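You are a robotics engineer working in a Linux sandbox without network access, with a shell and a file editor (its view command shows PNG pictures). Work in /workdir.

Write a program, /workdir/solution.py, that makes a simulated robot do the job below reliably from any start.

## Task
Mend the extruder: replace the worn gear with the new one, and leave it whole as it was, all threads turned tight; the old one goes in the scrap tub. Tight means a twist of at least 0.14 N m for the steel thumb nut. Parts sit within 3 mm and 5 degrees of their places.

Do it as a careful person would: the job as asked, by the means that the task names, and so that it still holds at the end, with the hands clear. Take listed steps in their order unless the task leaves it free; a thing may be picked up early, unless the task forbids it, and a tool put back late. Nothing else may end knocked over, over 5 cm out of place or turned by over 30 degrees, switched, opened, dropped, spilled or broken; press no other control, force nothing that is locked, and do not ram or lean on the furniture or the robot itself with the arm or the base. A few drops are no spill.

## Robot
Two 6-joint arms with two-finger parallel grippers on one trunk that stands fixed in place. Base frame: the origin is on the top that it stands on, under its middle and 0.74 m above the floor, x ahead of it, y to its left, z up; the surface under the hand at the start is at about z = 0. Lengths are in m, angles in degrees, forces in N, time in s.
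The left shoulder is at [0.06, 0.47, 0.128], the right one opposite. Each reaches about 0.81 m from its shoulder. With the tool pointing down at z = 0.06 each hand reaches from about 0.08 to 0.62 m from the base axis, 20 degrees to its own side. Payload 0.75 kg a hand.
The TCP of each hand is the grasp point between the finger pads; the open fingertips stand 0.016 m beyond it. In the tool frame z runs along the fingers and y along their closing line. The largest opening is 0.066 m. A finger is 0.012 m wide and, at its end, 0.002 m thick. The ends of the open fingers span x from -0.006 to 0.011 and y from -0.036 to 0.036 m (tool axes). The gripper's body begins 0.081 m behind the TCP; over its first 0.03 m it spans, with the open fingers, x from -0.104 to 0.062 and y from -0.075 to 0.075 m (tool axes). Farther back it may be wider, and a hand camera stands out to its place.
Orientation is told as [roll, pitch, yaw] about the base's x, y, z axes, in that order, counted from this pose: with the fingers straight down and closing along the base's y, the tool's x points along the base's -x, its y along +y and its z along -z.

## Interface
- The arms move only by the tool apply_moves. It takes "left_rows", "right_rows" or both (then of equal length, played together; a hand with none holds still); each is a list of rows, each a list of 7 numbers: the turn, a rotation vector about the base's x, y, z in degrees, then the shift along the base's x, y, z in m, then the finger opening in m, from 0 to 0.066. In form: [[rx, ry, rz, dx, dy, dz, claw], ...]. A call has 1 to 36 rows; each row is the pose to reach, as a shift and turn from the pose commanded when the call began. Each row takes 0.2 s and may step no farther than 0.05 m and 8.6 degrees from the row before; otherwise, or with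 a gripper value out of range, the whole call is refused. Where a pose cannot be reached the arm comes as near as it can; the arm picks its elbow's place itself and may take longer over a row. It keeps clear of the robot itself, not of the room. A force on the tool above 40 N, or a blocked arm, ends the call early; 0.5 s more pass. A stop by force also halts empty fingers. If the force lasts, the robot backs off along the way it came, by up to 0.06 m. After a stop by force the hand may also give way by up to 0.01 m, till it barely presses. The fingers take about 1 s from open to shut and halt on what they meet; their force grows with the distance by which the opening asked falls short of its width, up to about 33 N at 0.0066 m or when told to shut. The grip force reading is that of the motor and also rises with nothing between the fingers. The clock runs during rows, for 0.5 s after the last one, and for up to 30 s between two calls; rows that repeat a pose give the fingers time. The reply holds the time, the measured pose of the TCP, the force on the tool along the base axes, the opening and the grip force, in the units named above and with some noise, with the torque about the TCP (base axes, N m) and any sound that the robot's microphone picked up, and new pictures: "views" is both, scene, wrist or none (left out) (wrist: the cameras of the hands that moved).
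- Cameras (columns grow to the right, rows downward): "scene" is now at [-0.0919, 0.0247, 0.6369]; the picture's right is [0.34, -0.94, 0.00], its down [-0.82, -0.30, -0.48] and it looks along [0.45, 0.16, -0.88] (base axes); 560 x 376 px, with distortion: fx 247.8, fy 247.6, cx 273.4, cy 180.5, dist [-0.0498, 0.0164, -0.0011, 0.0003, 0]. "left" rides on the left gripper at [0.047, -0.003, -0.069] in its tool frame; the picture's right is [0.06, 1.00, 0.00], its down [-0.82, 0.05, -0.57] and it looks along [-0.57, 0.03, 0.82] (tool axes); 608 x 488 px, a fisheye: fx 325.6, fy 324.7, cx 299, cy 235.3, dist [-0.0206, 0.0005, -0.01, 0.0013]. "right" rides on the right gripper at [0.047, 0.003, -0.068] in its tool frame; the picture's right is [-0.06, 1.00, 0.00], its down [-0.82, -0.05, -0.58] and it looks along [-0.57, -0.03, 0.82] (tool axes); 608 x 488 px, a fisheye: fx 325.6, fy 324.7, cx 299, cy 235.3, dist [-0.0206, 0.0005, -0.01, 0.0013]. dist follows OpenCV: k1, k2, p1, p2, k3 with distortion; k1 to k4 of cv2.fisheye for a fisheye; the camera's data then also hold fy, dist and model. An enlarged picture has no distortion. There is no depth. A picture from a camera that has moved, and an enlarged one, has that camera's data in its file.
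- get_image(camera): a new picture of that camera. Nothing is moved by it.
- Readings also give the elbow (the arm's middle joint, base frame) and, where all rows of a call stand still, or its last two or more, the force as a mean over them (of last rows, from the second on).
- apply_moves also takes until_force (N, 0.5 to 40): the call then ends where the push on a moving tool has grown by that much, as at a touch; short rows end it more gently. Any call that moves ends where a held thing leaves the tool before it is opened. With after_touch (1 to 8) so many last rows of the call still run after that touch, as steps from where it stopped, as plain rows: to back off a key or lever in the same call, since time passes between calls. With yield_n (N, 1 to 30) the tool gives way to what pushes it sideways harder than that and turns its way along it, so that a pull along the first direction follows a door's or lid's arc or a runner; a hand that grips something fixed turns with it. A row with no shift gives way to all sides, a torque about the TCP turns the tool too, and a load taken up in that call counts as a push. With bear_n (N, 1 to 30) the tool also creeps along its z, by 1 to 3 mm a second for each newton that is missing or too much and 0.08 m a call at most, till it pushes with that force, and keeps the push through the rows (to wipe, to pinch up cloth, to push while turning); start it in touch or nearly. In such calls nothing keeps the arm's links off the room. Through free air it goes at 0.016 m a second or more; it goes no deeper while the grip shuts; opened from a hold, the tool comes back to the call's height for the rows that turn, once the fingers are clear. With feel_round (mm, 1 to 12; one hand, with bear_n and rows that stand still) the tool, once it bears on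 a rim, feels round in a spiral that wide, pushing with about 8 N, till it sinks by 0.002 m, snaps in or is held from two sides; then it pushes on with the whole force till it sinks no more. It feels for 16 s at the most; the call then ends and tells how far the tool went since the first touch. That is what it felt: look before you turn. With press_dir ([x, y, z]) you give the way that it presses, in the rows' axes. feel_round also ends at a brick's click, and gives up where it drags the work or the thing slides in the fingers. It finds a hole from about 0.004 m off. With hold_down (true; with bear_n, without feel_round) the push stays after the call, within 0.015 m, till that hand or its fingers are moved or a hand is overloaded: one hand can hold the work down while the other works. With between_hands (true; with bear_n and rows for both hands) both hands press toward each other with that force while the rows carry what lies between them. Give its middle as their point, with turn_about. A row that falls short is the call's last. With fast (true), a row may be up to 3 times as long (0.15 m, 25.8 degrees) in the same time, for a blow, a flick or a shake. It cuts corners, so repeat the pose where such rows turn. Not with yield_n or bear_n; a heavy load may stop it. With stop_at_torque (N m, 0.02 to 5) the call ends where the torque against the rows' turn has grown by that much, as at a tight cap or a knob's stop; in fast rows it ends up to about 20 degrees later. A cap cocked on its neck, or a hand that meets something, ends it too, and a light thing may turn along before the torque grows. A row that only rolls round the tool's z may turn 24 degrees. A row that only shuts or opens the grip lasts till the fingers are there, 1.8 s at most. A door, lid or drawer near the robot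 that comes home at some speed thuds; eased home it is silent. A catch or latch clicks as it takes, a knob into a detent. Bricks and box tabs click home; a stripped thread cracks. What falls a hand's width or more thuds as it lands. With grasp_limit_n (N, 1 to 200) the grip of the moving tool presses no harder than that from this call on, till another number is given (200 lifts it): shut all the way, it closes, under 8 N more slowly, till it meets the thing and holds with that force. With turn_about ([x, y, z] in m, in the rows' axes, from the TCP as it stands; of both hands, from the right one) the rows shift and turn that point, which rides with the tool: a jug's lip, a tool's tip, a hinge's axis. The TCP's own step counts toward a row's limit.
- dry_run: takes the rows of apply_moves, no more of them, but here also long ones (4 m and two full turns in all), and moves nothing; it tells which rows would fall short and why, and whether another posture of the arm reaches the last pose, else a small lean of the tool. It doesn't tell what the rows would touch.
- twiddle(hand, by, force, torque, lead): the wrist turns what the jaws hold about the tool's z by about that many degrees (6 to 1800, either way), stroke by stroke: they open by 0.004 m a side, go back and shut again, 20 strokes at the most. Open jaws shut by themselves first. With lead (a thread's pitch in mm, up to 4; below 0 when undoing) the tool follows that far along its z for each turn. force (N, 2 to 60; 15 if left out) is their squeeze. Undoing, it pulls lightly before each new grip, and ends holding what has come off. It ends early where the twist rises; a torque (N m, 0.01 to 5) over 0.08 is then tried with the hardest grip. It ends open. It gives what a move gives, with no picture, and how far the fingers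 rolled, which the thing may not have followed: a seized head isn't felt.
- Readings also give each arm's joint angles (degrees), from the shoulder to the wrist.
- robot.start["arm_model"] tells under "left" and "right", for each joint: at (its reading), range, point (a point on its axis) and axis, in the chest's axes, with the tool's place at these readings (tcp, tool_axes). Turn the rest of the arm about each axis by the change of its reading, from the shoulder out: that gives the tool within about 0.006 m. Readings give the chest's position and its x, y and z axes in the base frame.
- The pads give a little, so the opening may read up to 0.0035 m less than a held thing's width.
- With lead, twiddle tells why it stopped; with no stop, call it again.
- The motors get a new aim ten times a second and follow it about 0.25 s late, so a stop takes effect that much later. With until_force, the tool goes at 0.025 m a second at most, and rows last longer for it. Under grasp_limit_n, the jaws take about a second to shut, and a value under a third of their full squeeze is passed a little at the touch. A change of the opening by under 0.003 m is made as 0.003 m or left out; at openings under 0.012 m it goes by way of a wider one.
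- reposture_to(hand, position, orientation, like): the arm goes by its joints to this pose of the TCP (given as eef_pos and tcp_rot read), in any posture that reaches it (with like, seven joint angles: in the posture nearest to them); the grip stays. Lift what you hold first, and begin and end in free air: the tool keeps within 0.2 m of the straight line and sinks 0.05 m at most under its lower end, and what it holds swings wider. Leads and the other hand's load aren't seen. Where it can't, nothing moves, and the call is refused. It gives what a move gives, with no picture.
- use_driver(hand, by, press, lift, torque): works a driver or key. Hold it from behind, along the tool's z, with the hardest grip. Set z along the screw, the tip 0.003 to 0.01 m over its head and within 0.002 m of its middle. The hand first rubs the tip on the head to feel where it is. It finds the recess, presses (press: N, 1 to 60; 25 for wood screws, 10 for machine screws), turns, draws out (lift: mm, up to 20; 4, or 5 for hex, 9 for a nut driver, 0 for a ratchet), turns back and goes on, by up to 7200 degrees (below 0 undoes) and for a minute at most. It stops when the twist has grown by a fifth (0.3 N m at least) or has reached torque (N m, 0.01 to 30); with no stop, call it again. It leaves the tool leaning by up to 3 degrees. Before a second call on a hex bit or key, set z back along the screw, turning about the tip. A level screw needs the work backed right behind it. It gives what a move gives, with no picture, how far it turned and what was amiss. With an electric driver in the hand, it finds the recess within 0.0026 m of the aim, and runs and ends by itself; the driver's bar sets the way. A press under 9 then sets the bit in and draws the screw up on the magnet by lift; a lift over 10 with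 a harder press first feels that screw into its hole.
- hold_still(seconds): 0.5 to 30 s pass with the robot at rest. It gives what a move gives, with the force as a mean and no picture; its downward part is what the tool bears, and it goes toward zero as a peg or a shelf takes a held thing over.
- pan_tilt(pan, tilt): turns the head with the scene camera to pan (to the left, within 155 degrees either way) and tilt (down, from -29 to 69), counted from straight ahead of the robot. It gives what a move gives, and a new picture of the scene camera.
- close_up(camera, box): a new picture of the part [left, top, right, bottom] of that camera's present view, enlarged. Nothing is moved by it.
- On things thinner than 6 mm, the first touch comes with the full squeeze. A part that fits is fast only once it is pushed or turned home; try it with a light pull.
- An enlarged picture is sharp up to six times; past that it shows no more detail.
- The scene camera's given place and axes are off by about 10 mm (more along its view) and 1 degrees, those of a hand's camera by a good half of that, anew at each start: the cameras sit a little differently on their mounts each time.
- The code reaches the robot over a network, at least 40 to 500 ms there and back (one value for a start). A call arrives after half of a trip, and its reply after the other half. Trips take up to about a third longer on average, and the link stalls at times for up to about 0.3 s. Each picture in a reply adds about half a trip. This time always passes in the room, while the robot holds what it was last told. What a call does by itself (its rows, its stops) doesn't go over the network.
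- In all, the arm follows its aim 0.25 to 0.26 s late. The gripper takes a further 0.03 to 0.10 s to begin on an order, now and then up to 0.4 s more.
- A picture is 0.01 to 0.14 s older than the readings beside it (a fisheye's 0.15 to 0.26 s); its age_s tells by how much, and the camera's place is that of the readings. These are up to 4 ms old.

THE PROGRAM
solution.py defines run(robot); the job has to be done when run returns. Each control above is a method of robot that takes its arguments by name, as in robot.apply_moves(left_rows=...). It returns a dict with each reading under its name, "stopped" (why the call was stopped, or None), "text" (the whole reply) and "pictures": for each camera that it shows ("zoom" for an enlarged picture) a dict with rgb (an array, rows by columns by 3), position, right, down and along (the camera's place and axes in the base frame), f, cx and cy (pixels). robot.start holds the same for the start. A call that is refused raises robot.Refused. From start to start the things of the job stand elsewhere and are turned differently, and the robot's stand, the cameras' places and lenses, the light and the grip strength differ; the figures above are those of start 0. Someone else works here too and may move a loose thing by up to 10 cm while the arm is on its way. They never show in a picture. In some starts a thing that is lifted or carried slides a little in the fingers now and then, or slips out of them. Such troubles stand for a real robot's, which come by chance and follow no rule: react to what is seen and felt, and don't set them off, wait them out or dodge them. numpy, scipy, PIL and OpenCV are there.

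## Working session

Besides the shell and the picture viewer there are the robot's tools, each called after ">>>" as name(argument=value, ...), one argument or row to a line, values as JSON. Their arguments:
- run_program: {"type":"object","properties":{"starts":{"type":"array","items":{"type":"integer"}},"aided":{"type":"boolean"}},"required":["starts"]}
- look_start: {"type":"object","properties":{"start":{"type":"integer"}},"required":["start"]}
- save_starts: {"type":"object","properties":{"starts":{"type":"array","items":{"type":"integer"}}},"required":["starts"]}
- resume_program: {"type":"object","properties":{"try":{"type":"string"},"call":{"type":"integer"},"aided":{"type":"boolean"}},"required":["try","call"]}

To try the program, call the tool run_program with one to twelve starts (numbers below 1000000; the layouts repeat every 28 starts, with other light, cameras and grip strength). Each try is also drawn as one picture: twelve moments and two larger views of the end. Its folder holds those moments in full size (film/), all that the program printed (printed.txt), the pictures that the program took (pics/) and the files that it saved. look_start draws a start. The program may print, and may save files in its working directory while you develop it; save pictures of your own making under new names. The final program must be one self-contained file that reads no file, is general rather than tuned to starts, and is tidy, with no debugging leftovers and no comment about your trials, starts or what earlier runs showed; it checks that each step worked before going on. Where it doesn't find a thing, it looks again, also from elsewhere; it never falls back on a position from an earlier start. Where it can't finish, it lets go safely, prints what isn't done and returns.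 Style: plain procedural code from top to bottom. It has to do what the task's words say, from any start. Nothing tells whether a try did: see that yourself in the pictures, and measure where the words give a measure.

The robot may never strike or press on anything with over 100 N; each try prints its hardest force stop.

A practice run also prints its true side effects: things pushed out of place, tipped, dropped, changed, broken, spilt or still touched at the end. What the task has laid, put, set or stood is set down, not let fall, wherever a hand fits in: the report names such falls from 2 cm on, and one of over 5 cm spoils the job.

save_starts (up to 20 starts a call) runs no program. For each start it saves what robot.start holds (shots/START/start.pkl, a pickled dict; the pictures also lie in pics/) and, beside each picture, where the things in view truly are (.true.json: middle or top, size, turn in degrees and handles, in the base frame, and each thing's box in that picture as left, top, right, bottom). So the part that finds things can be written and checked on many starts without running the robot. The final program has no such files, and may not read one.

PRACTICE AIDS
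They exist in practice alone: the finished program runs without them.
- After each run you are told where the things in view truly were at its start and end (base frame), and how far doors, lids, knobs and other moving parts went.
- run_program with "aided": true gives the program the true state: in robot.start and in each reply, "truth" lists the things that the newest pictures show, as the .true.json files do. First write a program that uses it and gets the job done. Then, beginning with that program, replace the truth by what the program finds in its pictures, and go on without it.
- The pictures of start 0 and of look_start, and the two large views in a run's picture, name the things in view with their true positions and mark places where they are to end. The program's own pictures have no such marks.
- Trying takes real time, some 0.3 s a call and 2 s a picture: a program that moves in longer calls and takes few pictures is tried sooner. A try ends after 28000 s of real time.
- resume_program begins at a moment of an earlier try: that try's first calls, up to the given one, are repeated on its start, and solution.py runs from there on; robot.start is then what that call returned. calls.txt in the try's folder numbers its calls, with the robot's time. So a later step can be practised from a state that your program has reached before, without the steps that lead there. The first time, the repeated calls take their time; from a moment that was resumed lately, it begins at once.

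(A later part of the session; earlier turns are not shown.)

View /workdir/runs/051_start188/film.png

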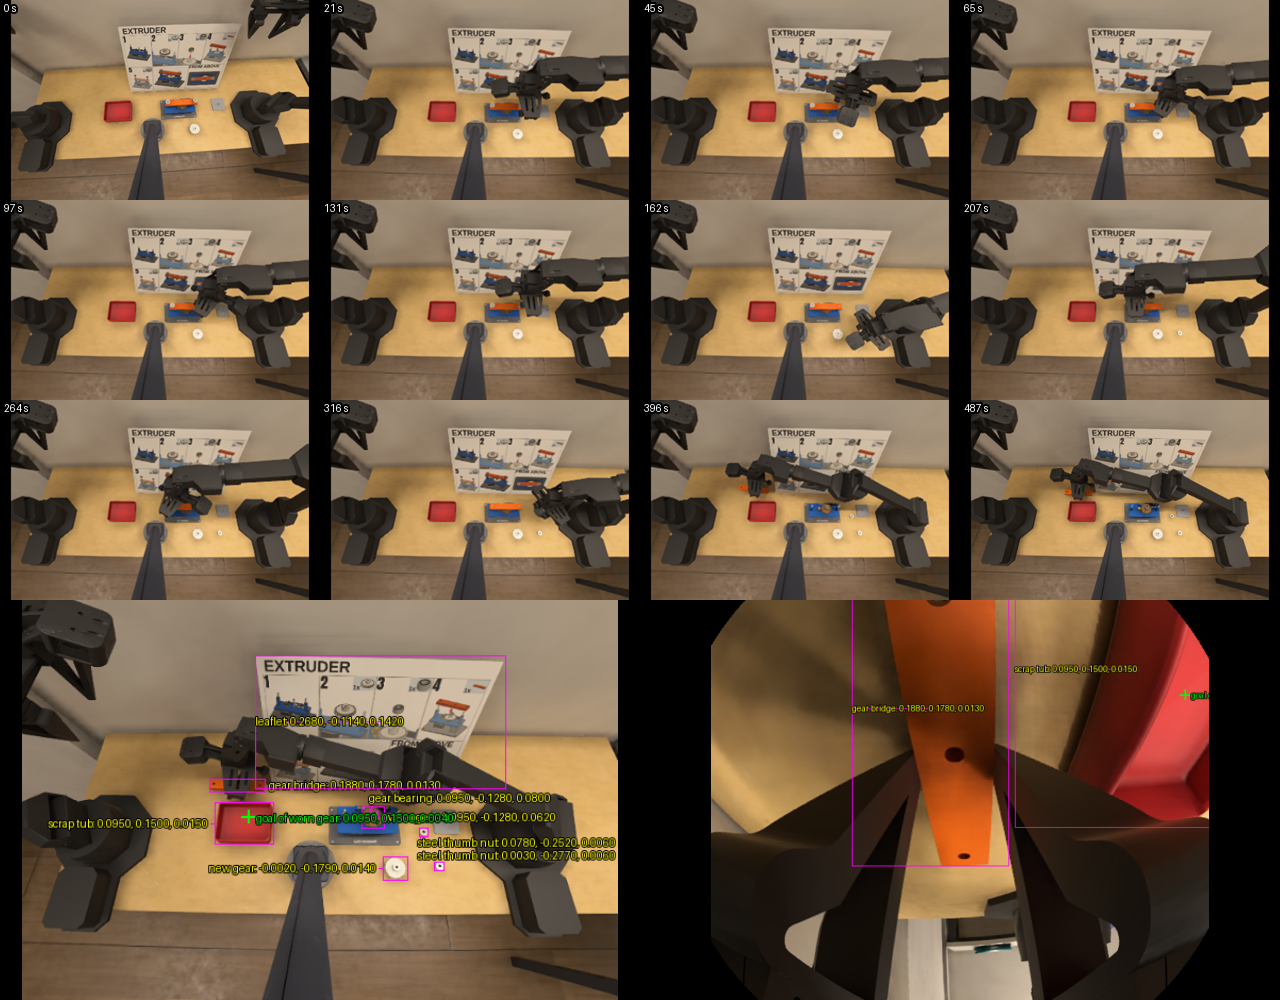

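```bash
cd /workdir && wc -l sol.py && sed -n 1,420p sol.py
```

```text
1396 sol.py
"""Mend the extruder: strip the stack, scrap the worn gear, build it up again and tighten the nuts.

Lengths are in mm and angles in degrees. A pose is a 4 x 4 matrix, in the base frame unless said
otherwise. A step is a rotation vector and a shift, six numbers in the base's axes.
"""
import re

import cv2
import numpy as np
from numpy.linalg import inv, norm
from scipy.spatial.transform import Rotation


# ---------------------------------------------------------------------------- poses and shapes

def pose(turn=(0, 0, 0), shift=(0, 0, 0)):
    T = np.eye(4)
    T[:3, :3] = Rotation.from_rotvec(np.radians(turn)).as_matrix()
    T[:3, 3] = shift
    return T


def at(x, y, z, yaw=0.):
    return pose((0, 0, yaw), (x, y, z))


def turn_of(T):
    return np.degrees(Rotation.from_matrix(T[:3, :3]).as_rotvec())


def yaw_of(T):
    return np.degrees(np.arctan2(-T[0, 1], T[1, 1]))


def tilt_of(T):
    return np.degrees(np.arccos(min(abs(T[2, 2]), 1.)))


def wrap(angle):
    return (angle + 180) % 360 - 180


def carry(T, points):
    return np.asarray(points) @ T[:3, :3].T + T[:3, 3]


def nudge(T, step):
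    return pose(turn_of(pose(step[:3]) @ T), T[:3, 3] + step[3:])


def gap(A, B):
    """The step that takes pose A to pose B."""
    return np.r_[turn_of(B @ inv(A)), B[:3, 3] - A[:3, 3]]


def raised(T, height):
    return at(0, 0, height) @ T


def apart(A, B):
    return norm(A[:2, 3] - B[:2, 3])


def ring(r, z, y=0.):
    a = np.radians(np.arange(0, 360, 7.5))
    return np.column_stack([r * np.cos(a), y + r * np.sin(a), np.full(len(a), z)])


def rod(r, low, high, y=0.):
    return np.vstack([ring(r, low, y), ring(r, high, y)])


def slab(half_x, half_y, low, high, corner=0., chamfer=0.):
    layers = []
    for inset, z in ((chamfer, low), (0, low + chamfer), (0, high - chamfer), (chamfer, high)):
        arc = ring(corner - inset, z)[:13:2] + [half_x - corner, half_y - corner, 0]
        layers += [arc * [sx, sy, 1] for sx in (-1, 1) for sy in (-1, 1)]
    return np.vstack(layers)


def lattice(xs, ys, zs):
    return np.array([[x, y, z] for x in xs for y in ys for z in zs], float)


# ---------------------------------------------------------------------------- what things look like
# A model lists convex bodies from front to back: (kind of edge or None, corners, hides those behind).
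# A part's origin is the middle of its underside, the extruder's is on the bench under the bridge.

STUD_Y, STUD_TIP, SHAFT_Y, SHAFT_TIP = 54., 107., -7.7, 93.2
NUT_DOWN, NUT_LOOSE, PITCH = 95., 100., .8
TIGHT = .14     # N m

GEAR = {'model': [('dark', ring(2.7, 27.5), False), ('any', rod(7.95, 18, 27.5), True),
                  ('any', ring(21, 17.8), True)],
        'rings': [(2.7, 27.5), (7.9, 27.5), (21, 17.8)],
        'half': (23.5, 23.5, 14), 'width': 16, 'grip': 23.7}
BEARING = {'model': [('light', ring(4.44, 8), False), ('dark', ring(6.31, 8), False)],
           'rings': [(4.44, 8), (6.31, 8)], 'half': (8, 8, 4), 'width': 16, 'grip': 6.5}
NUT = {'model': [('any', ring(3.3, 12.1), False), ('any', ring(8.67, 12.1), True)],
       'rings': [(3.3, 12.1), (8.67, 12.1)], 'half': (9, 9, 6), 'width': 18, 'grip': 7.5}
BRIDGE = {'model': [('dark', ring(2.93, 10, y), False) for y in (-STUD_Y, SHAFT_Y, STUD_Y)]
          + [('orange', slab(12, 64, 0, 10), True)],
          'half': (12, 64, 5), 'width': 24, 'grip': 7.}
SHAPE = {'right nut': NUT, 'left nut': NUT, 'bridge': BRIDGE, 'bearing': BEARING,
         'worn gear': GEAR, 'new gear': GEAR}
# For each part: its y on the extruder, the height at which it rests there, and the tip of its pin.
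SEAT = {'right nut': (-STUD_Y, NUT_LOOSE, STUD_TIP), 'left nut': (STUD_Y, NUT_LOOSE, STUD_TIP),
        'bridge': (0., 85., STUD_TIP), 'bearing': (SHAFT_Y, 76., SHAFT_TIP),
        'worn gear': (SHAFT_Y, 48., SHAFT_TIP), 'new gear': (SHAFT_Y, 48., SHAFT_TIP)}

# The robot. Points of a finger are in the tool frame, with y counted from its inner face.
SHOULDER = {'right': np.array([60., -470., 128.]), 'left': np.array([60., 470., 128.])}
SHOULDER_RADIUS = 115.      # a part that is nearer than this to the arm's base cannot be lifted straight up
FINGER_TIP = np.array([[8.39, 0, 16], [-1.38, -.16, 15.68], [8.39, 1.57, 16], [-16.45, 4.08, -25],
                       [12.42, 11.17, -5]])
FINGER = [np.array([[8.39, 0, 16], [-1.38, -.16, 15.68], [8.39, 1.57, 16], [-25, 6.5, -48],
                    [16.3, 20.3, -25], [15, 4, -25]]),
          np.array([[-25, 6.5, -48], [20, 6, -25], [22, 20, -22], [22, 70, -22], [-25, 70, -48]])]
GRIPPER = np.vstack([lattice((-17, 13), (-27, 27), (-10,)), lattice((-25, 18), (-55, -35, 35, 55), (-45,)),
                     lattice((-20, 30), range(-75, 76, 25), (-81, -105)),
                     lattice((62,), (-20, 20), (-60, -100)),
                     lattice((-55, -80, -104), (-28, 0, 28), (-90,)), lattice((-118,), (-28, 0, 28), (-120,)),
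                     ring(50, -200)[::6]])
PAD = np.array([2.5, 0., 12.])      # where the fingers hold a thing
WRIST, ARM_LENGTH = 200., 598.      # from the TCP back to the wrist, and from there to the shoulder at most
TRAVEL = 175.                       # commanded height at which a carried part clears the extruder
WALL = 330.                         # the gripper stays short of this x
HAND_VIEW = (140, 40, 460, 340)
BENCH = (-130., 290., -440., 440.)  # x and y limits of the area that is searched
HANDY = np.array([5., -225.])       # the middle of the right hand's best working area
LEANS = (0, 6, -6, 12, -12, 17, -17, 22, -22, 30, -30, 40, -40)

NOW = {}        # the newest readings
ARM = {}        # for each hand: commanded pose, calibration and what it holds
ROOM = {}       # extruder, tub, leaflet, free bench and the scene camera's calibration
PLACE = {}      # where each part was last seen
MOUNTED = set()
TWISTS = {}     # for each nut, the twist at the end of each tightening stroke


def extruder_model():
    """The extruder with the parts that are on it."""
    model = []
    for nut in ('right nut', 'left nut'):
        y = SEAT[nut][0]
        if nut in MOUNTED:
            model.append((None, rod(9, NUT_DOWN, NUT_LOOSE + 12, y), True))
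        else:
            model.append(('any', np.vstack([ring(1.5, STUD_TIP, y), rod(2.53, 96, 105.5, y)]), True))
    if 'bridge' in MOUNTED:
        model.append(('orange', slab(12, 64, 85, 95), True))
    else:
        model.append(('any', ring(1.7, SHAFT_TIP, SHAFT_Y), False))
    if MOUNTED & {'worn gear', 'new gear'}:
        model += [(None, rod(24, 58, 66, SHAFT_Y), True), (None, rod(8, 66, 84, SHAFT_Y), True)]
    return model + [('blue', rod(6.4, 48, 85, y), True) for y in (-STUD_Y, STUD_Y)] + [
        (None, slab(5, 40, 48, 57) + [25, -14, 0], True),
        ('blue', slab(30.08, 63.95, 42.3, 48.3, 5.5, .8), True),
        ('plate', slab(45.2, 80.3, 1.2, 5.2, 5.6, .8), True)]


def seat_of(part, z=None):
    y, rest, _ = SEAT[part]
    return ROOM['extruder'] @ at(0, y, rest if z is None else z)


# ---------------------------------------------------------------------------- vision

def ramp(value, zero, one):
    return np.clip((value - zero) / (one - zero), 0, 1)


def likeness(kind, rgb):
    """How much these colours look like this kind of surface, from 0 to 1."""
    level = np.log(rgb + 8.)
    red, blue = level[..., 0] - level[..., 1], level[..., 2] - level[..., 1]
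    if kind == 'blue':
        return ramp(blue - red, .35, .65)
    if kind == 'orange':
        return ramp(red, .42, .6) * ramp(-blue, .2, .45)
    if kind == 'red':
        return ramp(red, .6, .8) * ramp(-blue, .45, .25)
    return ramp(-blue, .17, .3) * ramp(red, .55, .45)


def edge_gate(kind, inside, outside):
    """How well the colours on the two sides suit this kind of edge."""
    if kind in ('blue', 'orange'):
        return likeness(kind, inside) * (1 - likeness(kind, outside))
    if kind == 'plate':
        return (1 - likeness('wood', inside)) * (1 - likeness('blue', inside)) * likeness('wood', outside)
    if kind == 'finger':
        return ramp(inside.max(-1), 110, 70) * ramp(outside.max(-1) - inside.max(-1), 10, 40)
    if kind == 'dark':
        return ramp(outside.mean(-1) / (inside.mean(-1) + 5), 1.15, 1.6)
    if kind == 'light':
        return edge_gate('dark', outside, inside)
    return 1.


def project(pic, points):
    q = carry(inv(pic['eye']), points)
    return q[..., :2] / np.maximum(q[..., 2:], 1.) * pic['f'] + [pic['cx'], pic['cy']]


def sample(image, pixels):
    pixels = pixels.astype('f4')
    return cv2.remap(image, pixels[..., 0], pixels[..., 1], cv2.INTER_LINEAR)


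def hide(mask, pixels):
    hull = cv2.convexHull(np.clip(pixels, -9000, 9000).round().astype(np.int32))
    cv2.fillConvexPoly(mask, hull, 1)
    cv2.polylines(mask, [hull], True, 1, 8)


def outlines(pic, model, T, spacing):
    """For each body: its kind of edge, and the visible points of its outline with their normals."""
    hidden = pic['hidden'].copy()
    found = []
    for kind, corners, hides in model:
        pixels = project(pic, carry(T, corners))
        if kind:
            first = cv2.convexHull(pixels.astype('f4'), returnPoints=False)[:, 0]
            second = np.roll(first, -1)
            side = pixels[second] - pixels[first]
            length = norm(side, axis=1) + 1e-9
            ends = np.r_[0, np.cumsum(length)]
            count = int(np.clip(ends[-1] / spacing, 16, 600))
            along = (np.arange(count) + .5) * ends[-1] / count
            k = np.searchsorted(ends, along) - 1
            share = ((along - ends[k]) / length[k])[:, None]
            points = corners[first[k]] * (1 - share) + corners[second[k]] * share
            normals = side[k, ::-1] * [1, -1] / length[k, None]
            where = project(pic, carry(T, points))
            seen = (where > 8).all(1) & (where < np.array(hidden.shape[::-1]) - 9).all(1)
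            seen[seen] = hidden[where[seen, 1].astype(int), where[seen, 0].astype(int)] == 0
            if seen.any():
                found.append((kind, points[seen], normals[seen], where[seen]))
        if hides:
            hide(hidden, pixels)
    return found


def find_edges(pic, kind, where, normals, reach):
    """The best edge of this kind within reach along each normal, and how far it is to be trusted."""
    line = where[:, None] + normals[:, None] * np.arange(-reach - 5, reach + 6)[:, None]
    across = (normals[:, ::-1] * [1.5, -1.5])[:, None]
    profile = sum(sample(pic['rgb'], line + k * across) for k in (-1, 0, 1)) / 3
    shifted = [profile[:, k:k + 2 * reach + 3] for k in range(9)]
    slope = norm(shifted[3] - shifted[5], axis=2) * (np.minimum(shifted[2], shifted[6]).max(2) > 0)
    score = slope * edge_gate(kind, sum(shifted[:3]) / 3, sum(shifted[6:]) / 3)
    score = score[:, 1:-1] * (slope[:, 1:-1] >= np.maximum(slope[:, :-2], slope[:, 2:]))
    best = np.argmax(score * (1 - .5 * (np.arange(-reach, reach + 1) / (reach + 1)) ** 2), 1)
    rows = np.arange(len(where))
    before, peak, after = (slope[rows, best + k] for k in range(3))
    fine = np.clip(.5 * (before - after) / np.minimum(before - 2 * peak + after, -1e-6), -.5, .5)
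    return where + normals * (best - reach + fine)[:, None], ramp(score[rows, best], 6, 25)


def fit(pic, model, T, slack, reaches=(10, 6, 3, 3), spacing=4):
    """Lay a model on the picture's edges, starting at pose T, which may be off by about slack
    (degrees, mm). Gives the pose, and the number and share of outline points that found their edge."""
    start, eye = T, pic['eye']
    stiffness = 1 / np.repeat(slack, 3) ** 2.
    for reach in reaches:
        bodies = [(points, normals) + find_edges(pic, kind, where, normals, reach)
                  for kind, points, normals, where in outlines(pic, model, T, spacing)]
        if not bodies:
            return T, 0, 0.
        points, normals, edges, trust = (np.concatenate(column) for column in zip(*bodies))
        for k in range(6):
            world = carry(T, points)
            q = carry(inv(eye), world)
            miss = ((edges - project(pic, world)) * normals).sum(1)
            pull = np.column_stack([normals, -(normals * q[:, :2]).sum(1) / q[:, 2]]) @ eye[:3, :3].T
            pull *= pic['f'] / q[:, 2:]
            J = np.hstack([np.radians(np.cross(world - T[:3, 3], pull)), pull])
            scale = max(.6, reach * .6 * .7 ** k)
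            weight = trust / (scale + miss ** 2 / scale) ** 2
            T = nudge(T, np.linalg.solve(J.T @ (J * weight[:, None]) + np.diag(stiffness),
                                         J.T @ (weight * miss) + stiffness * gap(T, start)))
    good = (trust > .3) & (abs(miss) < 1.3)
    return T, int(good.sum()), float(good.mean())


def best_shift(pic, model, T, shifts):
    """The pose, of T moved by these shifts, at which the outlines part the right colours best."""
    image = cv2.GaussianBlur(pic['rgb'], (0, 0), 1.5)
    total = np.zeros(len(shifts))
    for kind, points, normals, _ in outlines(pic, model, T, 12):
        if kind != 'any':
            where = project(pic, carry(T, points)[None] + shifts[:, None])
            inside, outside = sample(image, where - 6 * normals), sample(image, where + 6 * normals)
            total += (edge_gate(kind, inside, outside) * (outside.max(-1) > 0)).sum(1)
    return at(*shifts[np.argmax(total)]) @ T


def plane(area, z, cell):
    """A grid of points at height z; its rows go along x and its columns along y."""
    x, y = np.meshgrid(np.arange(area[0], area[1], cell), np.arange(area[2], area[3], cell), indexing='ij')
    return np.dstack([x, y, np.full(x.shape, float(z))])


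def top_view(pics, points):
    """The colours at these points, each from the first picture that shows it, and which are shown."""
    image, shown = np.zeros(points.shape, 'f4'), np.zeros(points.shape[:2], bool)
    for pic in pics:
        where = project(pic, points)
        colour = sample(pic['rgb'], where)
        new = ~shown & (sample(1 - pic['hidden'].astype('f4'), where) > .99) & (colour.max(2) > 0)
        image[new] = colour[new]
        shown |= new
    return image, shown


def patches(pics, kind, area, z, least):
    """Poses of the patches of this colour at height z that cover so many square mm, largest first.
    A pose's y runs along the patch."""
    points = plane(area, z, 1.)
    mask = (likeness(kind, top_view(pics, points)[0]) > .5).astype('u1')
    mask = cv2.morphologyEx(mask, cv2.MORPH_CLOSE, np.ones((5, 5)))
    contours = cv2.findContours(mask, cv2.RETR_EXTERNAL, cv2.CHAIN_APPROX_NONE)[0]
    found = []
    for contour in sorted(contours, key=cv2.contourArea, reverse=True):
        if cv2.contourArea(contour) > least:
            corners = cv2.boxPoints(cv2.minAreaRect(contour))[:, ::-1] + points[0, 0, :2]
            side = max(corners[1] - corners[0], corners[2] - corners[1], key=norm)
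            found.append(at(*corners.mean(0), z, np.degrees(np.arctan(-side[0] / (side[1] + 1e-9)))))
    return found


def ring_centres(pics, rings, area, z, cell, count):
    """Poses on a surface at height z where the pictures best show these rings (radius, height)."""
    total = 0.
    for radius, height in rings:
        image, shown = top_view(pics, plane(area, z + height, cell))
        level = cv2.GaussianBlur(np.log(image + 20), (0, 0), .8)
        dx, dy = np.gradient(level, axis=(0, 1))
        strength = (dx ** 2 + dy ** 2).sum(2) + .001
        field = ((dx + 1j * dy) ** 2).sum(2) / strength * cv2.erode(shown.astype('u1'), np.ones((7, 7)))
        size = int(radius / cell) + 4
        x, y = np.mgrid[-size:size + 1, -size:size + 1]
        band = np.exp(-(np.hypot(x, y) - radius / cell) ** 2 / 2)
        kernel = band / band.sum() * np.exp(2j * np.arctan2(y, x))
        total = total + cv2.filter2D(field.real, -1, kernel.real) + cv2.filter2D(field.imag, -1, kernel.imag)
    peaks = np.argwhere((total == cv2.dilate(total, np.ones((15, 15)))) & (total > .1 * len(rings)))
    peaks = sorted(peaks, key=lambda p: -total[p[0], p[1]])[:count]
    return [at(area[0] + i * cell, area[2] + j * cell, z) for i, j in peaks]


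def colour_suits(pic, part, T):
    """Tells the parts apart whose edges are alike, and a lying bridge's ends by its middle hole."""
    def colour(r, z, y=0.):
        return np.median(sample(pic['rgb'], project(pic, carry(T, ring(r, z, y)))[None])[0], axis=0)
    if SHAPE[part] is GEAR:
        red, _, blue = colour(5.5, 28)
        return (blue > .6 * red) == (part == 'new gear')
    if SHAPE[part] is NUT:
        top = colour(5.4, 12).mean()
        return top > .6 * min(colour(3.9, 12).mean(), colour(7.3, 12).mean())
    if part == 'bridge' and T[2, 3] < 25:
        return colour(2, 10, SHAFT_Y)[0] < .75 * colour(5.5, 10, SHAFT_Y)[0]
    return True


def confirm(pic, part, guesses, slack):
    """The best fit of the part from these guesses, or None where none is convincing."""
    best, most = None, 0.
    for guess in guesses:
        T, count, share = fit(pic, SHAPE[part]['model'], guess, slack, (8, 5, 3, 3), 3)
        log('  fit', part, brief(T), count, round(share, 2), bool(colour_suits(pic, part, T)))  #D
        least = {'worn gear': .38, 'new gear': .5, 'bridge': .7}.get(part, .58)
        if count >= 25 and share > least and count * share > most and colour_suits(pic, part, T):
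            best, most = T, count * share
    return best


def around(T, reach):
    return T[0, 3] - reach, T[0, 3] + reach, T[1, 3] - reach, T[1, 3] + reach


def guesses_for(pics, part, area, z, cell):
    """Where in the area the part might stand on a surface at height z, likeliest first."""
    if part == 'bridge':
        return [T @ at(0, 0, -10, yaw) for T in patches(pics, 'orange', area, z + 10, 1000)[:3]
                for yaw in (0, 180)]
    taken = [(ROOM['extruder'], 45, 80)] + [(T, *SHAPE[other]['half'][:2]) for other, T in PLACE.items()
                                            if other != part and other not in MOUNTED]
    return [T for T in ring_centres(pics, SHAPE[part]['rings'], area, z, cell, 12)
            if all(norm((inv(box) @ T)[:2, 3] / half, 4) > 1 for box, *half in taken)][:5]


def guesses_near(pic, part, T, z):
    """Guesses from a hand's picture, which may show the bridge only in part."""
    guesses = guesses_for([pic], part, around(T, 120), z, .5)
    if part == 'bridge':
        shifts = lattice((-2, 0, 2), range(-40, 41, 2), (0,))
        return [best_shift(pic, BRIDGE['model'], guess, shifts @ guess[:3, :3].T) for guess in guesses]
    return guesses


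# ---------------------------------------------------------------------------- moving an arm

def measured(hand):
    """The tool's pose as the motors tell it."""
    turn = Rotation.from_euler('xyz', NOW[hand + '_tcp_rot'], degrees=True).as_rotvec()
    return pose(np.degrees(turn), 1000 * np.array(NOW[hand + '_eef_pos'])) @ pose((0, 180, 0))


def other_than(hand):
    return 'left' if hand == 'right' else 'right'


def facing(hand):
    """The yaw at which the hand's camera looks along the extruder, from its own side."""
    return 90 if hand == 'right' else -90


def opening(hand):
```

```bash
cd /workdir && sed -n 420,900p sol.py
```

```text
def opening(hand):
    return 1000 * NOW[hand + '_width']


def heading(hand, T):
    """The direction from the shoulder to the wrist when the tool is at T."""
    x, y, _ = carry(T, (0, 0, -WRIST)) - SHOULDER[hand]
    return np.degrees(np.arctan2(y, x))


def roll_of(hand, T):
    return wrap(yaw_of(T) - heading(hand, T))


def reading_error(hand, T):
    """The step from the measured to the true pose near T. Its turn swings round with the arm."""
    error = ARM[hand]['error']
    return np.r_[carry(at(0, 0, 0, heading(hand, T)), error[:3]), error[3:]]


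def tool(hand):
    """The tool's true pose."""
    return nudge(measured(hand), reading_error(hand, measured(hand)))


def command_for(hand, T):
    return nudge(T, -reading_error(hand, T))


def stance(point, yaw, lean=0.):
    """The tool pose with its pads at the point, the fingers leaning away from the camera's side."""
    return at(*point, yaw) @ pose((0, 180 - lean, 0)) @ at(*-PAD)


def between(hand, A, B, mm=25., degrees=8.):
    """Poses from A to B, turning the way round that keeps the wrist within its range."""
    yaw = roll_of(hand, B) - roll_of(hand, A) + wrap(heading(hand, B) - heading(hand, A))
    turn = np.array([0, 0, yaw, 0, 0, 0])
    rest = gap(nudge(A, turn), B)
    count = int(max(norm(rest[3:]) / mm, (abs(yaw) + norm(rest[:3])) / degrees)) + 1
    return [nudge(nudge(A, turn * s), rest * s) for s in np.arange(1, count + 1) / count]


def rows_for(hand, commands):
    arm = ARM[hand]
    return [(np.r_[gap(arm['aim'], T), arm['width']] / [1, 1, 1, 1000, 1000, 1000, 1000]).tolist()
            for T in commands]


def send(robot, hand, commands, width=None, torque=None):
    """Run through these commanded poses. A stop is an error, but for a turn that is to go up to
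    a torque: that tells whether the torque was met or the fingers slipped off."""
    arm = ARM[hand]
    arm['width'] = arm['width'] if width is None else width
    arm['parked'] = False
    options = {} if torque is None else {'stop_at_torque': torque}
    for k in range(0, len(commands), 36):
        batch = commands[k:k + 36]
        NOW.update(robot.apply_moves(**{hand + '_rows': rows_for(hand, batch)}, **options))
        trouble, rest = NOW['stopped'], gap(measured(hand), batch[-1])
        if 'out of reach' in NOW['text'] and (norm(rest[:3]) > 4 or norm(rest[3:] / (1, 1, 2.5)) > 10):
            trouble = trouble or 'the arm fell short'
        arm['aim'] = measured(hand) if trouble else batch[-1]
        if trouble and torque and ('torque' in trouble or 'left the tool' in trouble):
            return True
        if trouble:
            raise RuntimeError(trouble)
    return False


def follow(robot, hand, commands, mm=25.):
    """Go in straight lines from one commanded pose to the next, and come to rest."""
    path = [ARM[hand]['aim']]
    for T in commands:
        path += between(hand, path[-1], T, mm)
    send(robot, hand, path[1:] + path[-1:])


def fingers(robot, hand, width):
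    send(robot, hand, [ARM[hand]['aim']], width)


def rise(robot, hand, height, mm=12.):
    """Go straight up until the tool truly is at this height."""
    for _ in range(3):
        if tool(hand)[2, 3] > height:
            return
        goal = command_for(hand, tool(hand))[2, 3] + height - tool(hand)[2, 3]
        follow(robot, hand, [raised(ARM[hand]['aim'], max(goal + 20 - ARM[hand]['aim'][2, 3], 8))], mm)


def reset_aim(robot, hand):
    """Rows are relative. Name the present pose outright, so that the commanded pose is known exactly."""
    aim = ARM[hand]['aim']
    angles = Rotation.from_matrix((aim @ pose((0, 180, 0)))[:3, :3]).as_euler('xyz', degrees=True)
    try:
        NOW.update(robot.reposture_to(hand=hand, position=(aim[:3, 3] / 1000).tolist(),
                                      orientation=angles.tolist(), like=NOW[hand + '_joint angles']))
    except robot.Refused:
        return
    if NOW['stopped']:
        ARM[hand]['aim'] = measured(hand)
        raise RuntimeError(NOW['stopped'])


def in_lane(hand, T):
    """The pose moved to the line over the extruder, along which the hand may turn freely.
    It keeps its yaw, unless that would take the wrist to the end of its range."""
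    moved = pose(turn_of(T), (ROOM['extruder'][0, 3], np.clip(T[1, 3], -290, 290), TRAVEL))
    swing = wrap(heading(hand, moved) - heading(hand, T))
    return nudge(moved, np.array([0, 0, swing * (abs(roll_of(hand, T) - swing) > 160), 0, 0, 0]))


def along_lane(hand, here, there):
    """Commanded poses in the lane. Wide turns are made on the hand's own side, away from the mast."""
    lane = [in_lane(hand, here), in_lane(hand, there)]
    if norm(gap(here, there)[:3]) > 25:
        side = np.sign(SHOULDER[hand][1])
        y = side * max(min(side * end[1, 3] for end in lane), 190)
        lane[1:1] = [at(0, y - end[1, 3], 0) @ end for end in lane]
    return lane


def route(hand, T):
    """Commanded poses that lead to the true pose T: up, along the lane and down."""
    here, there = ARM[hand]['aim'], command_for(hand, T)
    if apart(here, there) < 25 and norm(gap(here, there)[:3]) < 15:
        return [raised(there, max(here[2, 3] - there[2, 3], 0)), there]
    up, down = (raised(end, max(TRAVEL - end[2, 3], 0)) for end in (here, there))
    return [up] + along_lane(hand, here, there) + [down, there]


def park(robot, hand):
    """Take the hand up and aside, clear of the other arm and of the scene camera's view."""
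    arm = ARM[hand]
    if arm['parked']:
        return
    side = np.sign(SHOULDER[hand][1])
    rest = at(140, 300 * side, 345, -90 * side) @ pose((0, 180, 0))
    if 'extruder' in ROOM:
        rise(robot, hand, TRAVEL - 20)
        way = along_lane(hand, arm['aim'], rest)[:-1] + [raised(in_lane(hand, rest), 90)]
    else:
        back = at(-40, 0, 0) @ arm['aim']
        high = raised(back, max(350 - back[2, 3], 0))
        way = [back, high, pose(turn_of(rest), high[:3, 3])]
        if back[1, 3] * side > 400:
            way += [pose(turn_of(rest), (235, y * side, 350)) for y in (530, 410) if y < back[1, 3] * side]
    follow(robot, hand, way + [rest])
    reset_aim(robot, hand)
    arm['parked'] = True


def travel(robot, hand, T):
    park(robot, other_than(hand))
    if len(route(hand, T)) > 2:
        rise(robot, hand, TRAVEL - 20)
    follow(robot, hand, route(hand, T))


def approach(robot, hand, T, tolerance, point=np.eye(4), tries=6):
    """Bring a point of the tool to where it would be with the tool at T.

    The joints' friction leaves the tool off its command by an amount that depends on how it came.
    So it comes the same way each time, and the command is corrected by what was left."""
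    arm = ARM[hand]
    outward = at(0, 0, 0, heading(hand, T))
    command = nudge(command_for(hand, T), np.r_[0, 0, 0, carry(outward, (.2, -1.2, 2.5))])
    for attempt in range(tries):
        way = [nudge(command, np.r_[0, 0, 3 * side, carry(outward, (-4 * s, 6 * side, 30 * s))])
               for s in (1, 1, .8, .6, .44, .3, .2, .12, .06, 0) for side in [ramp(s, .3, 1)]]
        clear = raised(arm['aim'], max(way[0][2, 3] - arm['aim'][2, 3], 0))
        send(robot, hand, between(hand, arm['aim'], clear) + between(hand, clear, way[0]) + way[1:])
        miss = gap(tool(hand) @ point, T @ point)
        log('  approach', miss.round(2))  #D
        if norm(miss[3:5]) < tolerance and abs(miss[2]) < max(tolerance, .4) and -4 < miss[5] < 2:
            return True
        command = nudge(command, miss * [0, 0, 1, 1, 1, 1] * (1 if attempt == 0 else .7))
    return False


def lower(robot, hand, z, point=np.eye(4), stride=3., beyond=0., push=7.):
    """Let a point of the tool down to height z, and in short steps so far beyond.
    Tells whether it met something: the force grew by push, or the tool stopped following."""
    arm = ARM[hand]
    heights, forces, asked = [(tool(hand) @ point)[2, 3]], [], []
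    while heights[-1] > z - beyond + .5:
        asked.append(np.clip(.8 * (heights[-1] - z), min(stride, 1.5), stride))
        send(robot, hand, [raised(arm['aim'], -asked[-1] * s) for s in (.5, 1)])
        heights.append((tool(hand) @ point)[2, 3])
        forces.append(NOW[hand + '_ft_force'][2])
        log('  lower', (tool(hand) @ point)[:3, 3].round(1), gap(measured(hand), arm['aim'])[3:].round(1), NOW[hand + '_ft_force'])  #D
        back = np.searchsorted(np.cumsum(asked[::-1]), 5) + 1
        stalled = back <= len(asked) and heights[-1 - back] - heights[-1] < .25 * sum(asked[-back:])
        if stalled or forces[-1] > max(np.median(forces[:3]), 3) + push:
            return True
    return False


# ---------------------------------------------------------------------------- choosing how to hold the hand

def obstacles(ignored):
    """Boxes (pose, half sizes) that the gripper has to keep clear of."""
    boxes = [(ROOM['extruder'] @ at(0, 0, 33), (32, 66, 33)), (ROOM['extruder'] @ at(0, 0, 56), (12, 64, 56)),
             (at(WALL + 500, 0, 0), (500, 2000, 2000)), (at(0, 0, -500), (2000, 2000, 505))]
    if 'leaflet' in ROOM:
        boxes.append(ROOM['leaflet'])
    if 'tub' in ROOM and ignored != 'tub':
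        boxes.append((raised(ROOM['tub'], -15), (45, 60, 15)))
    return boxes + [(T @ at(0, 0, SHAPE[part]['half'][2]), SHAPE[part]['half'])
                    for part, T in PLACE.items() if part != ignored and part not in MOUNTED]


def clearance(T, boxes):
    """The least distance of the gripper from the boxes; below 0 where it is in one."""
    least = np.inf
    for box, half in boxes:
        beyond = abs(carry(inv(box) @ T, GRIPPER)) - half
        least = min(least, (norm(np.maximum(beyond, 0), axis=1) + np.minimum(beyond.max(1), 0)).min())
    return least


def within_reach(hand, T, spare=0.):
    wrist = carry(raised(T, max(TRAVEL - T[2, 3], 0)), (0, 0, -WRIST)) - SHOULDER[hand]
    return norm(wrist) < ARM_LENGTH - spare and norm(wrist[:2]) > 110 and abs(roll_of(hand, T)) < 166


def passable(robot, hand, commands, exempt=0):
    """Asks the robot whether the arm can go from one of these commanded poses to the next.
    It may be at full stretch in so many rows at the beginning."""
    path = [ARM[hand]['aim']]
    for command in commands:
        path += between(hand, path[-1], command, 150, 40)
    rows = np.array(rows_for(hand, path[1:]))
    for before, row in zip(rows, rows[1:]):
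        if norm(row[:3] - before[:3]) > 180:
            row[:3] *= 1 - 360 / norm(row[:3])
    text = robot.dry_run(**{hand + '_rows': rows.tolist()})['text']
    if 'short' in text and exempt: log('  dry', text[:200])  #D
    short = [int(number) for number in re.findall(r'\d+', text.split('(')[0])]
    return 'short' not in text or 'stretched' in text and max(short, default=99) <= exempt


def tour(hand, T, spare):
    """Commanded poses so far to each side of T."""
    return [at(*shift) @ command_for(hand, T) for shift in ring(spare, -3)[::12]]


def choose(robot, options, ignored=None):
    """Of the options (drawback, hand, tool pose), the hand and pose with most room that can be reached.
    Poses like those that led to a mishap come later."""
    boxes = obstacles(ignored)
    ranked = []
    for drawback, hand, T in options:
        if within_reach(hand, T):
            above = raised(T, max(TRAVEL - 20 - T[2, 3], 0))
            way = between(hand, raised(in_lane(hand, T), -20), above, 40) + between(hand, above, T, 60)
            room = min(clearance(step, boxes) for step in way)
            drawback += 6 * sum(norm(gap(T, failed)) < 18 for failed in ROOM['mishaps'])
            if room > -10:
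                ranked.append((drawback + .02 * abs(roll_of(hand, T)) - min(room, 15), hand, T))
    ranked.sort(key=lambda option: option[0])
    for spare, count in ((8, 200), (2, 600)):
        for _, hand, T in ranked[:count]:
            park(robot, other_than(hand))
            if passable(robot, hand, route(hand, raised(T, 40)) + tour(hand, T, spare), 3):
                log('choose', hand, brief(T), 'roll', round(roll_of(hand, T)), 'cost', round(_, 1), spare)  #D
                ROOM['choice'] = T
                return hand, T
    raise RuntimeError('no hand gets there')


def leans_for(hand, point):
    """The leans of the fingers with which the hand works at the point with ease."""
    x, y, _ = point - SHOULDER[hand]
    poses = [(lean, stance(point, np.degrees(np.arctan2(y, x)), lean)) for lean in LEANS if abs(lean) <= 30]
    return [lean for lean, T in poses if within_reach(hand, T, 20)]


# ---------------------------------------------------------------------------- looking

def camera_pose(shot):
    axes = Rotation.from_matrix(np.array([shot['right'], shot['down'], shot['along']]).T)
    return pose(np.degrees(axes.as_rotvec()), 1000 * np.array(shot['position']))


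def close_up(robot, camera, box):
    shot = robot.close_up(camera=camera, box=[int(edge) for edge in box])['pictures']['zoom']
    return {'rgb': shot['rgb'].astype('f4'), 'hidden': np.zeros(shot['rgb'].shape[:2], 'u1'),
            'f': shot['f'], 'cx': shot['cx'], 'cy': shot['cy'], 'eye': camera_pose(shot)}


def scene_picture(robot, area, z=0.):
    """An enlarged picture of this area from the scene camera."""
    where = project(ROOM['head'], lattice(area[:2], area[2:], (0, z)))
    size = ROOM['head']['size']
    pic = close_up(robot, 'scene', np.r_[np.maximum(where.min(0), 0), np.minimum(where.max(0), size)])
    pic['eye'] = ROOM['scene error'] @ pic['eye']
    keep('scene', pic)  #D
    return pic


def both_fingers(hand, points):
    return [(points + [0, opening(hand) / 2, 0]) * [1, side, 1] for side in (-1, 1)]


def hand_picture(robot, hand):
    """A picture from the hand's camera, with the fingers masked. The first one also tells, from the
    fingers' edges, how the camera sits on its mount."""
    arm = ARM[hand]
    pic = close_up(robot, hand, HAND_VIEW)
    if not arm['mount known']:
        pic['eye'] = arm['mount']
        model = [('finger', points, False) for points in both_fingers(hand, FINGER_TIP)]
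        span = np.arange(-24, 25, 1.5)
        T = best_shift(pic, model, np.eye(4), lattice(span, span, range(-24, 25, 4)) @ arm['mount'][:3, :3].T)
        T, count, _ = fit(pic, model, T, (.7, 10), (12, 8, 5, 3, 3), 5)
        log('mount', hand, count, round(_, 2), gap(np.eye(4), T).round(2))  #D
        if count > 100:
            arm['mount'], arm['mount known'] = inv(T) @ arm['mount'], True
    pic['eye'] = tool(hand) @ arm['mount']
    for body in FINGER:
        for points in both_fingers(hand, body):
            hide(pic['hidden'], project(pic, carry(tool(hand), points)))
    keep(hand, pic)  #D
    return pic


def take_bearings(pic, hand):
    """Learn from the extruder in the picture where the hand truly is."""
    arm, model = ARM[hand], extruder_model()
    span = range(-8, 9, 2) if arm['sighted'] else range(-40, 41, 2)
    T = best_shift(pic, model, ROOM['extruder'], lattice(span, span, (0,)))
    T = fit(pic, model, T, (5, 10), (20, 14, 10), 6)[0]
    T, count, share = fit(pic, model, T, (5, 10), (10, 6, 3, 3), 5)
    true = ROOM['extruder'] @ inv(T) @ tool(hand)
    log('bearings', hand, count, round(share, 2), 'change', gap(tool(hand), true).round(2))  #D
    keep('bearings', pic, model, T)  #D
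    if count < 110 or share < .5:
        arm['sighted'] = False
        raise RuntimeError('the %s hand does not see the extruder well' % hand)
    error = gap(measured(hand), true)
    arm['error'] = np.r_[carry(at(0, 0, 0, -heading(hand, true)), error[:3]), error[3:]]
    arm['sighted'] = True
    pic['eye'] = tool(hand) @ arm['mount']


def get_acquainted(robot, hand):
    """Before a hand works, it looks at the extruder."""
    arm = ARM[hand]
    if arm['sighted'] and arm['mount known']:
        return
    side = np.sign(SHOULDER[hand][1])
    for x, y in ((0, 40), (-20, 60), (15, 20), (0, 90)):
        point = carry(ROOM['extruder'], (x, y * side, 150))
        travel(robot, hand, stance(point, -90 * side, leans_for(hand, point)[0]))
        if not arm['holds']:
            fingers(robot, hand, 30)
        try:
            take_bearings(hand_picture(robot, hand), hand)
        except RuntimeError:
            continue
        if arm['mount known']:
            return
    raise RuntimeError('the %s hand cannot find the extruder' % hand)


def look_at(robot, hand, part):
    """Find the part with the hand's camera, near where it is thought to be."""
    pic, guess = hand_picture(robot, hand), PLACE[part]
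    if part in MOUNTED:
        take_bearings(pic, hand)
        heights = range(-6, 7, 2) if SHAPE[part] is NUT else (0, 3)
        T = confirm(pic, part, [raised(guess, z) for z in heights], (.5, 2))
    else:
        slack = (3, 5) if part == 'bridge' else (1, 5)
        T = confirm(pic, part, [guess], slack)
        if T is None or apart(T, guess) > 3:
            T = confirm(pic, part, [guess] + guesses_near(pic, part, guess, guess[2, 3]), slack)
    log('look', part, brief(T), truth(part))  #D
    if T is None:
        del PLACE[part]
        raise RuntimeError('the %s is not where it was' % part)
    keep('part', pic, SHAPE[part]['model'], T)  #D
    PLACE[part] = T
    return T


def look_in_hand(robot, hand):
    """Measure how the part lies in the fingers, where it may have slid. Tells whether it was seen."""
    arm = ARM[hand]
    pic, part = hand_picture(robot, hand), arm['holds']
    guess = tool(hand) @ arm['grip']
    T = confirm(pic, part, [guess], (3, 3))
    if T is None or norm(gap(guess, T)[3:]) > 1.5:
        shifts = lattice((-6, -3, 0, 3, 6), (0,), (-3, 0, 3, 6))
        T = confirm(pic, part, [tool(hand) @ at(*shift) @ arm['grip'] for shift in shifts], (6, 4))
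    log('in hand', part, None if T is None else gap(guess, T).round(2), brief(T), truth(part))  #D
    if T is None:
        return False
    keep('held', pic, SHAPE[part]['model'], T)  #D
    arm['grip'] = inv(tool(hand)) @ T
    return True


def find_extruder(robot):
    """Find the extruder with the scene camera, and correct that camera's pose by it."""
    for pan in (0, 12, -12):
        shot = robot.pan_tilt(pan=pan, tilt=68)['pictures']['scene']
        ROOM['head'] = {'eye': camera_pose(shot), 'size': shot['rgb'].shape[1::-1],
                        'f': shot['f'], 'cx': shot['cx'], 'cy': shot['cy']}
        ROOM['scene error'] = np.eye(4)
        wide = scene_picture(robot, (-50, 250, -280, 280), 100)
        for bridge in sorted(patches([wide], 'orange', BENCH, 90, 1200), key=lambda T: T[0, 3]):
            pic = scene_picture(robot, around(bridge, 90), 100)
            span = range(-20, 21, 2)
            T = best_shift(pic, extruder_model(), raised(bridge, -90), lattice(span, span, (0,)))
            T, count, share = fit(pic, extruder_model(), T, (1, 12), (14, 10, 6, 3, 3))
            log('extruder', brief(T), count, round(share, 2))  #D
            keep('extruder', pic, extruder_model(), T)  #D
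            if count > 120 and share > .55:
                ROOM['extruder'] = at(T[0, 3], T[1, 3], 0, yaw_of(T))
                ROOM['scene error'] = ROOM['extruder'] @ inv(T)
                return
    raise RuntimeError('the extruder was not found')


def find_leaflet(points, wood):
    """The leaflet stands behind the extruder and leans back. Its foot is where the bare bench ends."""
    x, y = points[:, 0, 0], points[0, :, 1]
    covered = ~wood & (cv2.blur(wood.astype('f4'), (1, 30), anchor=(0, 0)) < .2)
    covered[x < ROOM['extruder'][0, 3] + 52] = False
    foot = np.where(covered.any(0), x[covered.argmax(0)], np.inf)
    lines = [(start, slope) for start in np.arange(140, 250, 2.) for slope in np.arange(-.3, .3, .01)]
    start, slope = max(lines, key=lambda line: (abs(foot - line[0] - line[1] * y) < 3).sum())
    on_it = y[abs(foot - start - slope * y) < 4]
    ROOM.pop('leaflet', None)
    if len(on_it) > 60:
        middle = max(y, key=lambda c: (abs(on_it - c) < 210).sum() - .1 * abs(on_it.mean() - c))
        front = at(start + slope * middle, middle, 0, -np.degrees(np.arctan(slope)))
        ROOM['leaflet'] = (front @ pose((0, 15, 0)) @ at(40, 0, 147), (40, 212, 147))
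        log('leaflet', brief(front @ at(77, 0, 0)), len(on_it), truth('leaflet'))  #D


def survey(robot):
    """With the hands out of the way, find the tub, the leaflet and the free bench. Gives the pictures."""
    for hand in ARM:
        park(robot, hand)
    pics = [scene_picture(robot, BENCH[:2] + span) for span in ((BENCH[2], 10), (-10, BENCH[3]))]
    for tub in patches(pics, 'red', BENCH, 30, 4000)[:1]:
        ROOM['tub'] = tub
        log('tub', brief(tub), truth('scrap tub'))  #D
    points = plane(BENCH, 0, 2.)
    image = top_view(pics, points)[0]
    wood = cv2.medianBlur((likeness('wood', image) > .5).astype('u1'), 3) > 0
    find_leaflet(points, wood)
    ROOM['bench'] = (points, wood)
    keep_map(image, wood)  #D
    return pics


def view_pin(robot, part):
    """Hold the right hand over the part's pin, with the fingers open."""
    get_acquainted(robot, 'right')
    travel(robot, 'right', stance(grip_point(part, seat_of(part, SEAT[part][2] + 21)), 90))
    fingers(robot, 'right', SHAPE[part]['width'] + 10)


def seek_on_pin(robot, part):
    view_pin(robot, part)
    pic, (_, rest, tip) = hand_picture(robot, 'right'), SEAT[part]
    T = confirm(pic, part, [seat_of(part, z) for z in np.arange(rest - 6, tip, 3)], (2, 2))
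    if T is None and SHAPE[part] is NUT:
        cocked = [seat_of(part, tip - 4) @ pose(turn) for turn in ring(30, 0)[::3]]
        T = confirm(pic, part, cocked, (8, 3))
    return T if T is not None and apart(T, seat_of(part)) < 5 else None


def seek_from_head(robot, part):
    for guess in guesses_for(survey(robot), part, BENCH, 0, .8):
        pic = scene_picture(robot, around(guess, 80 if part == 'bridge' else 45), 30)
```

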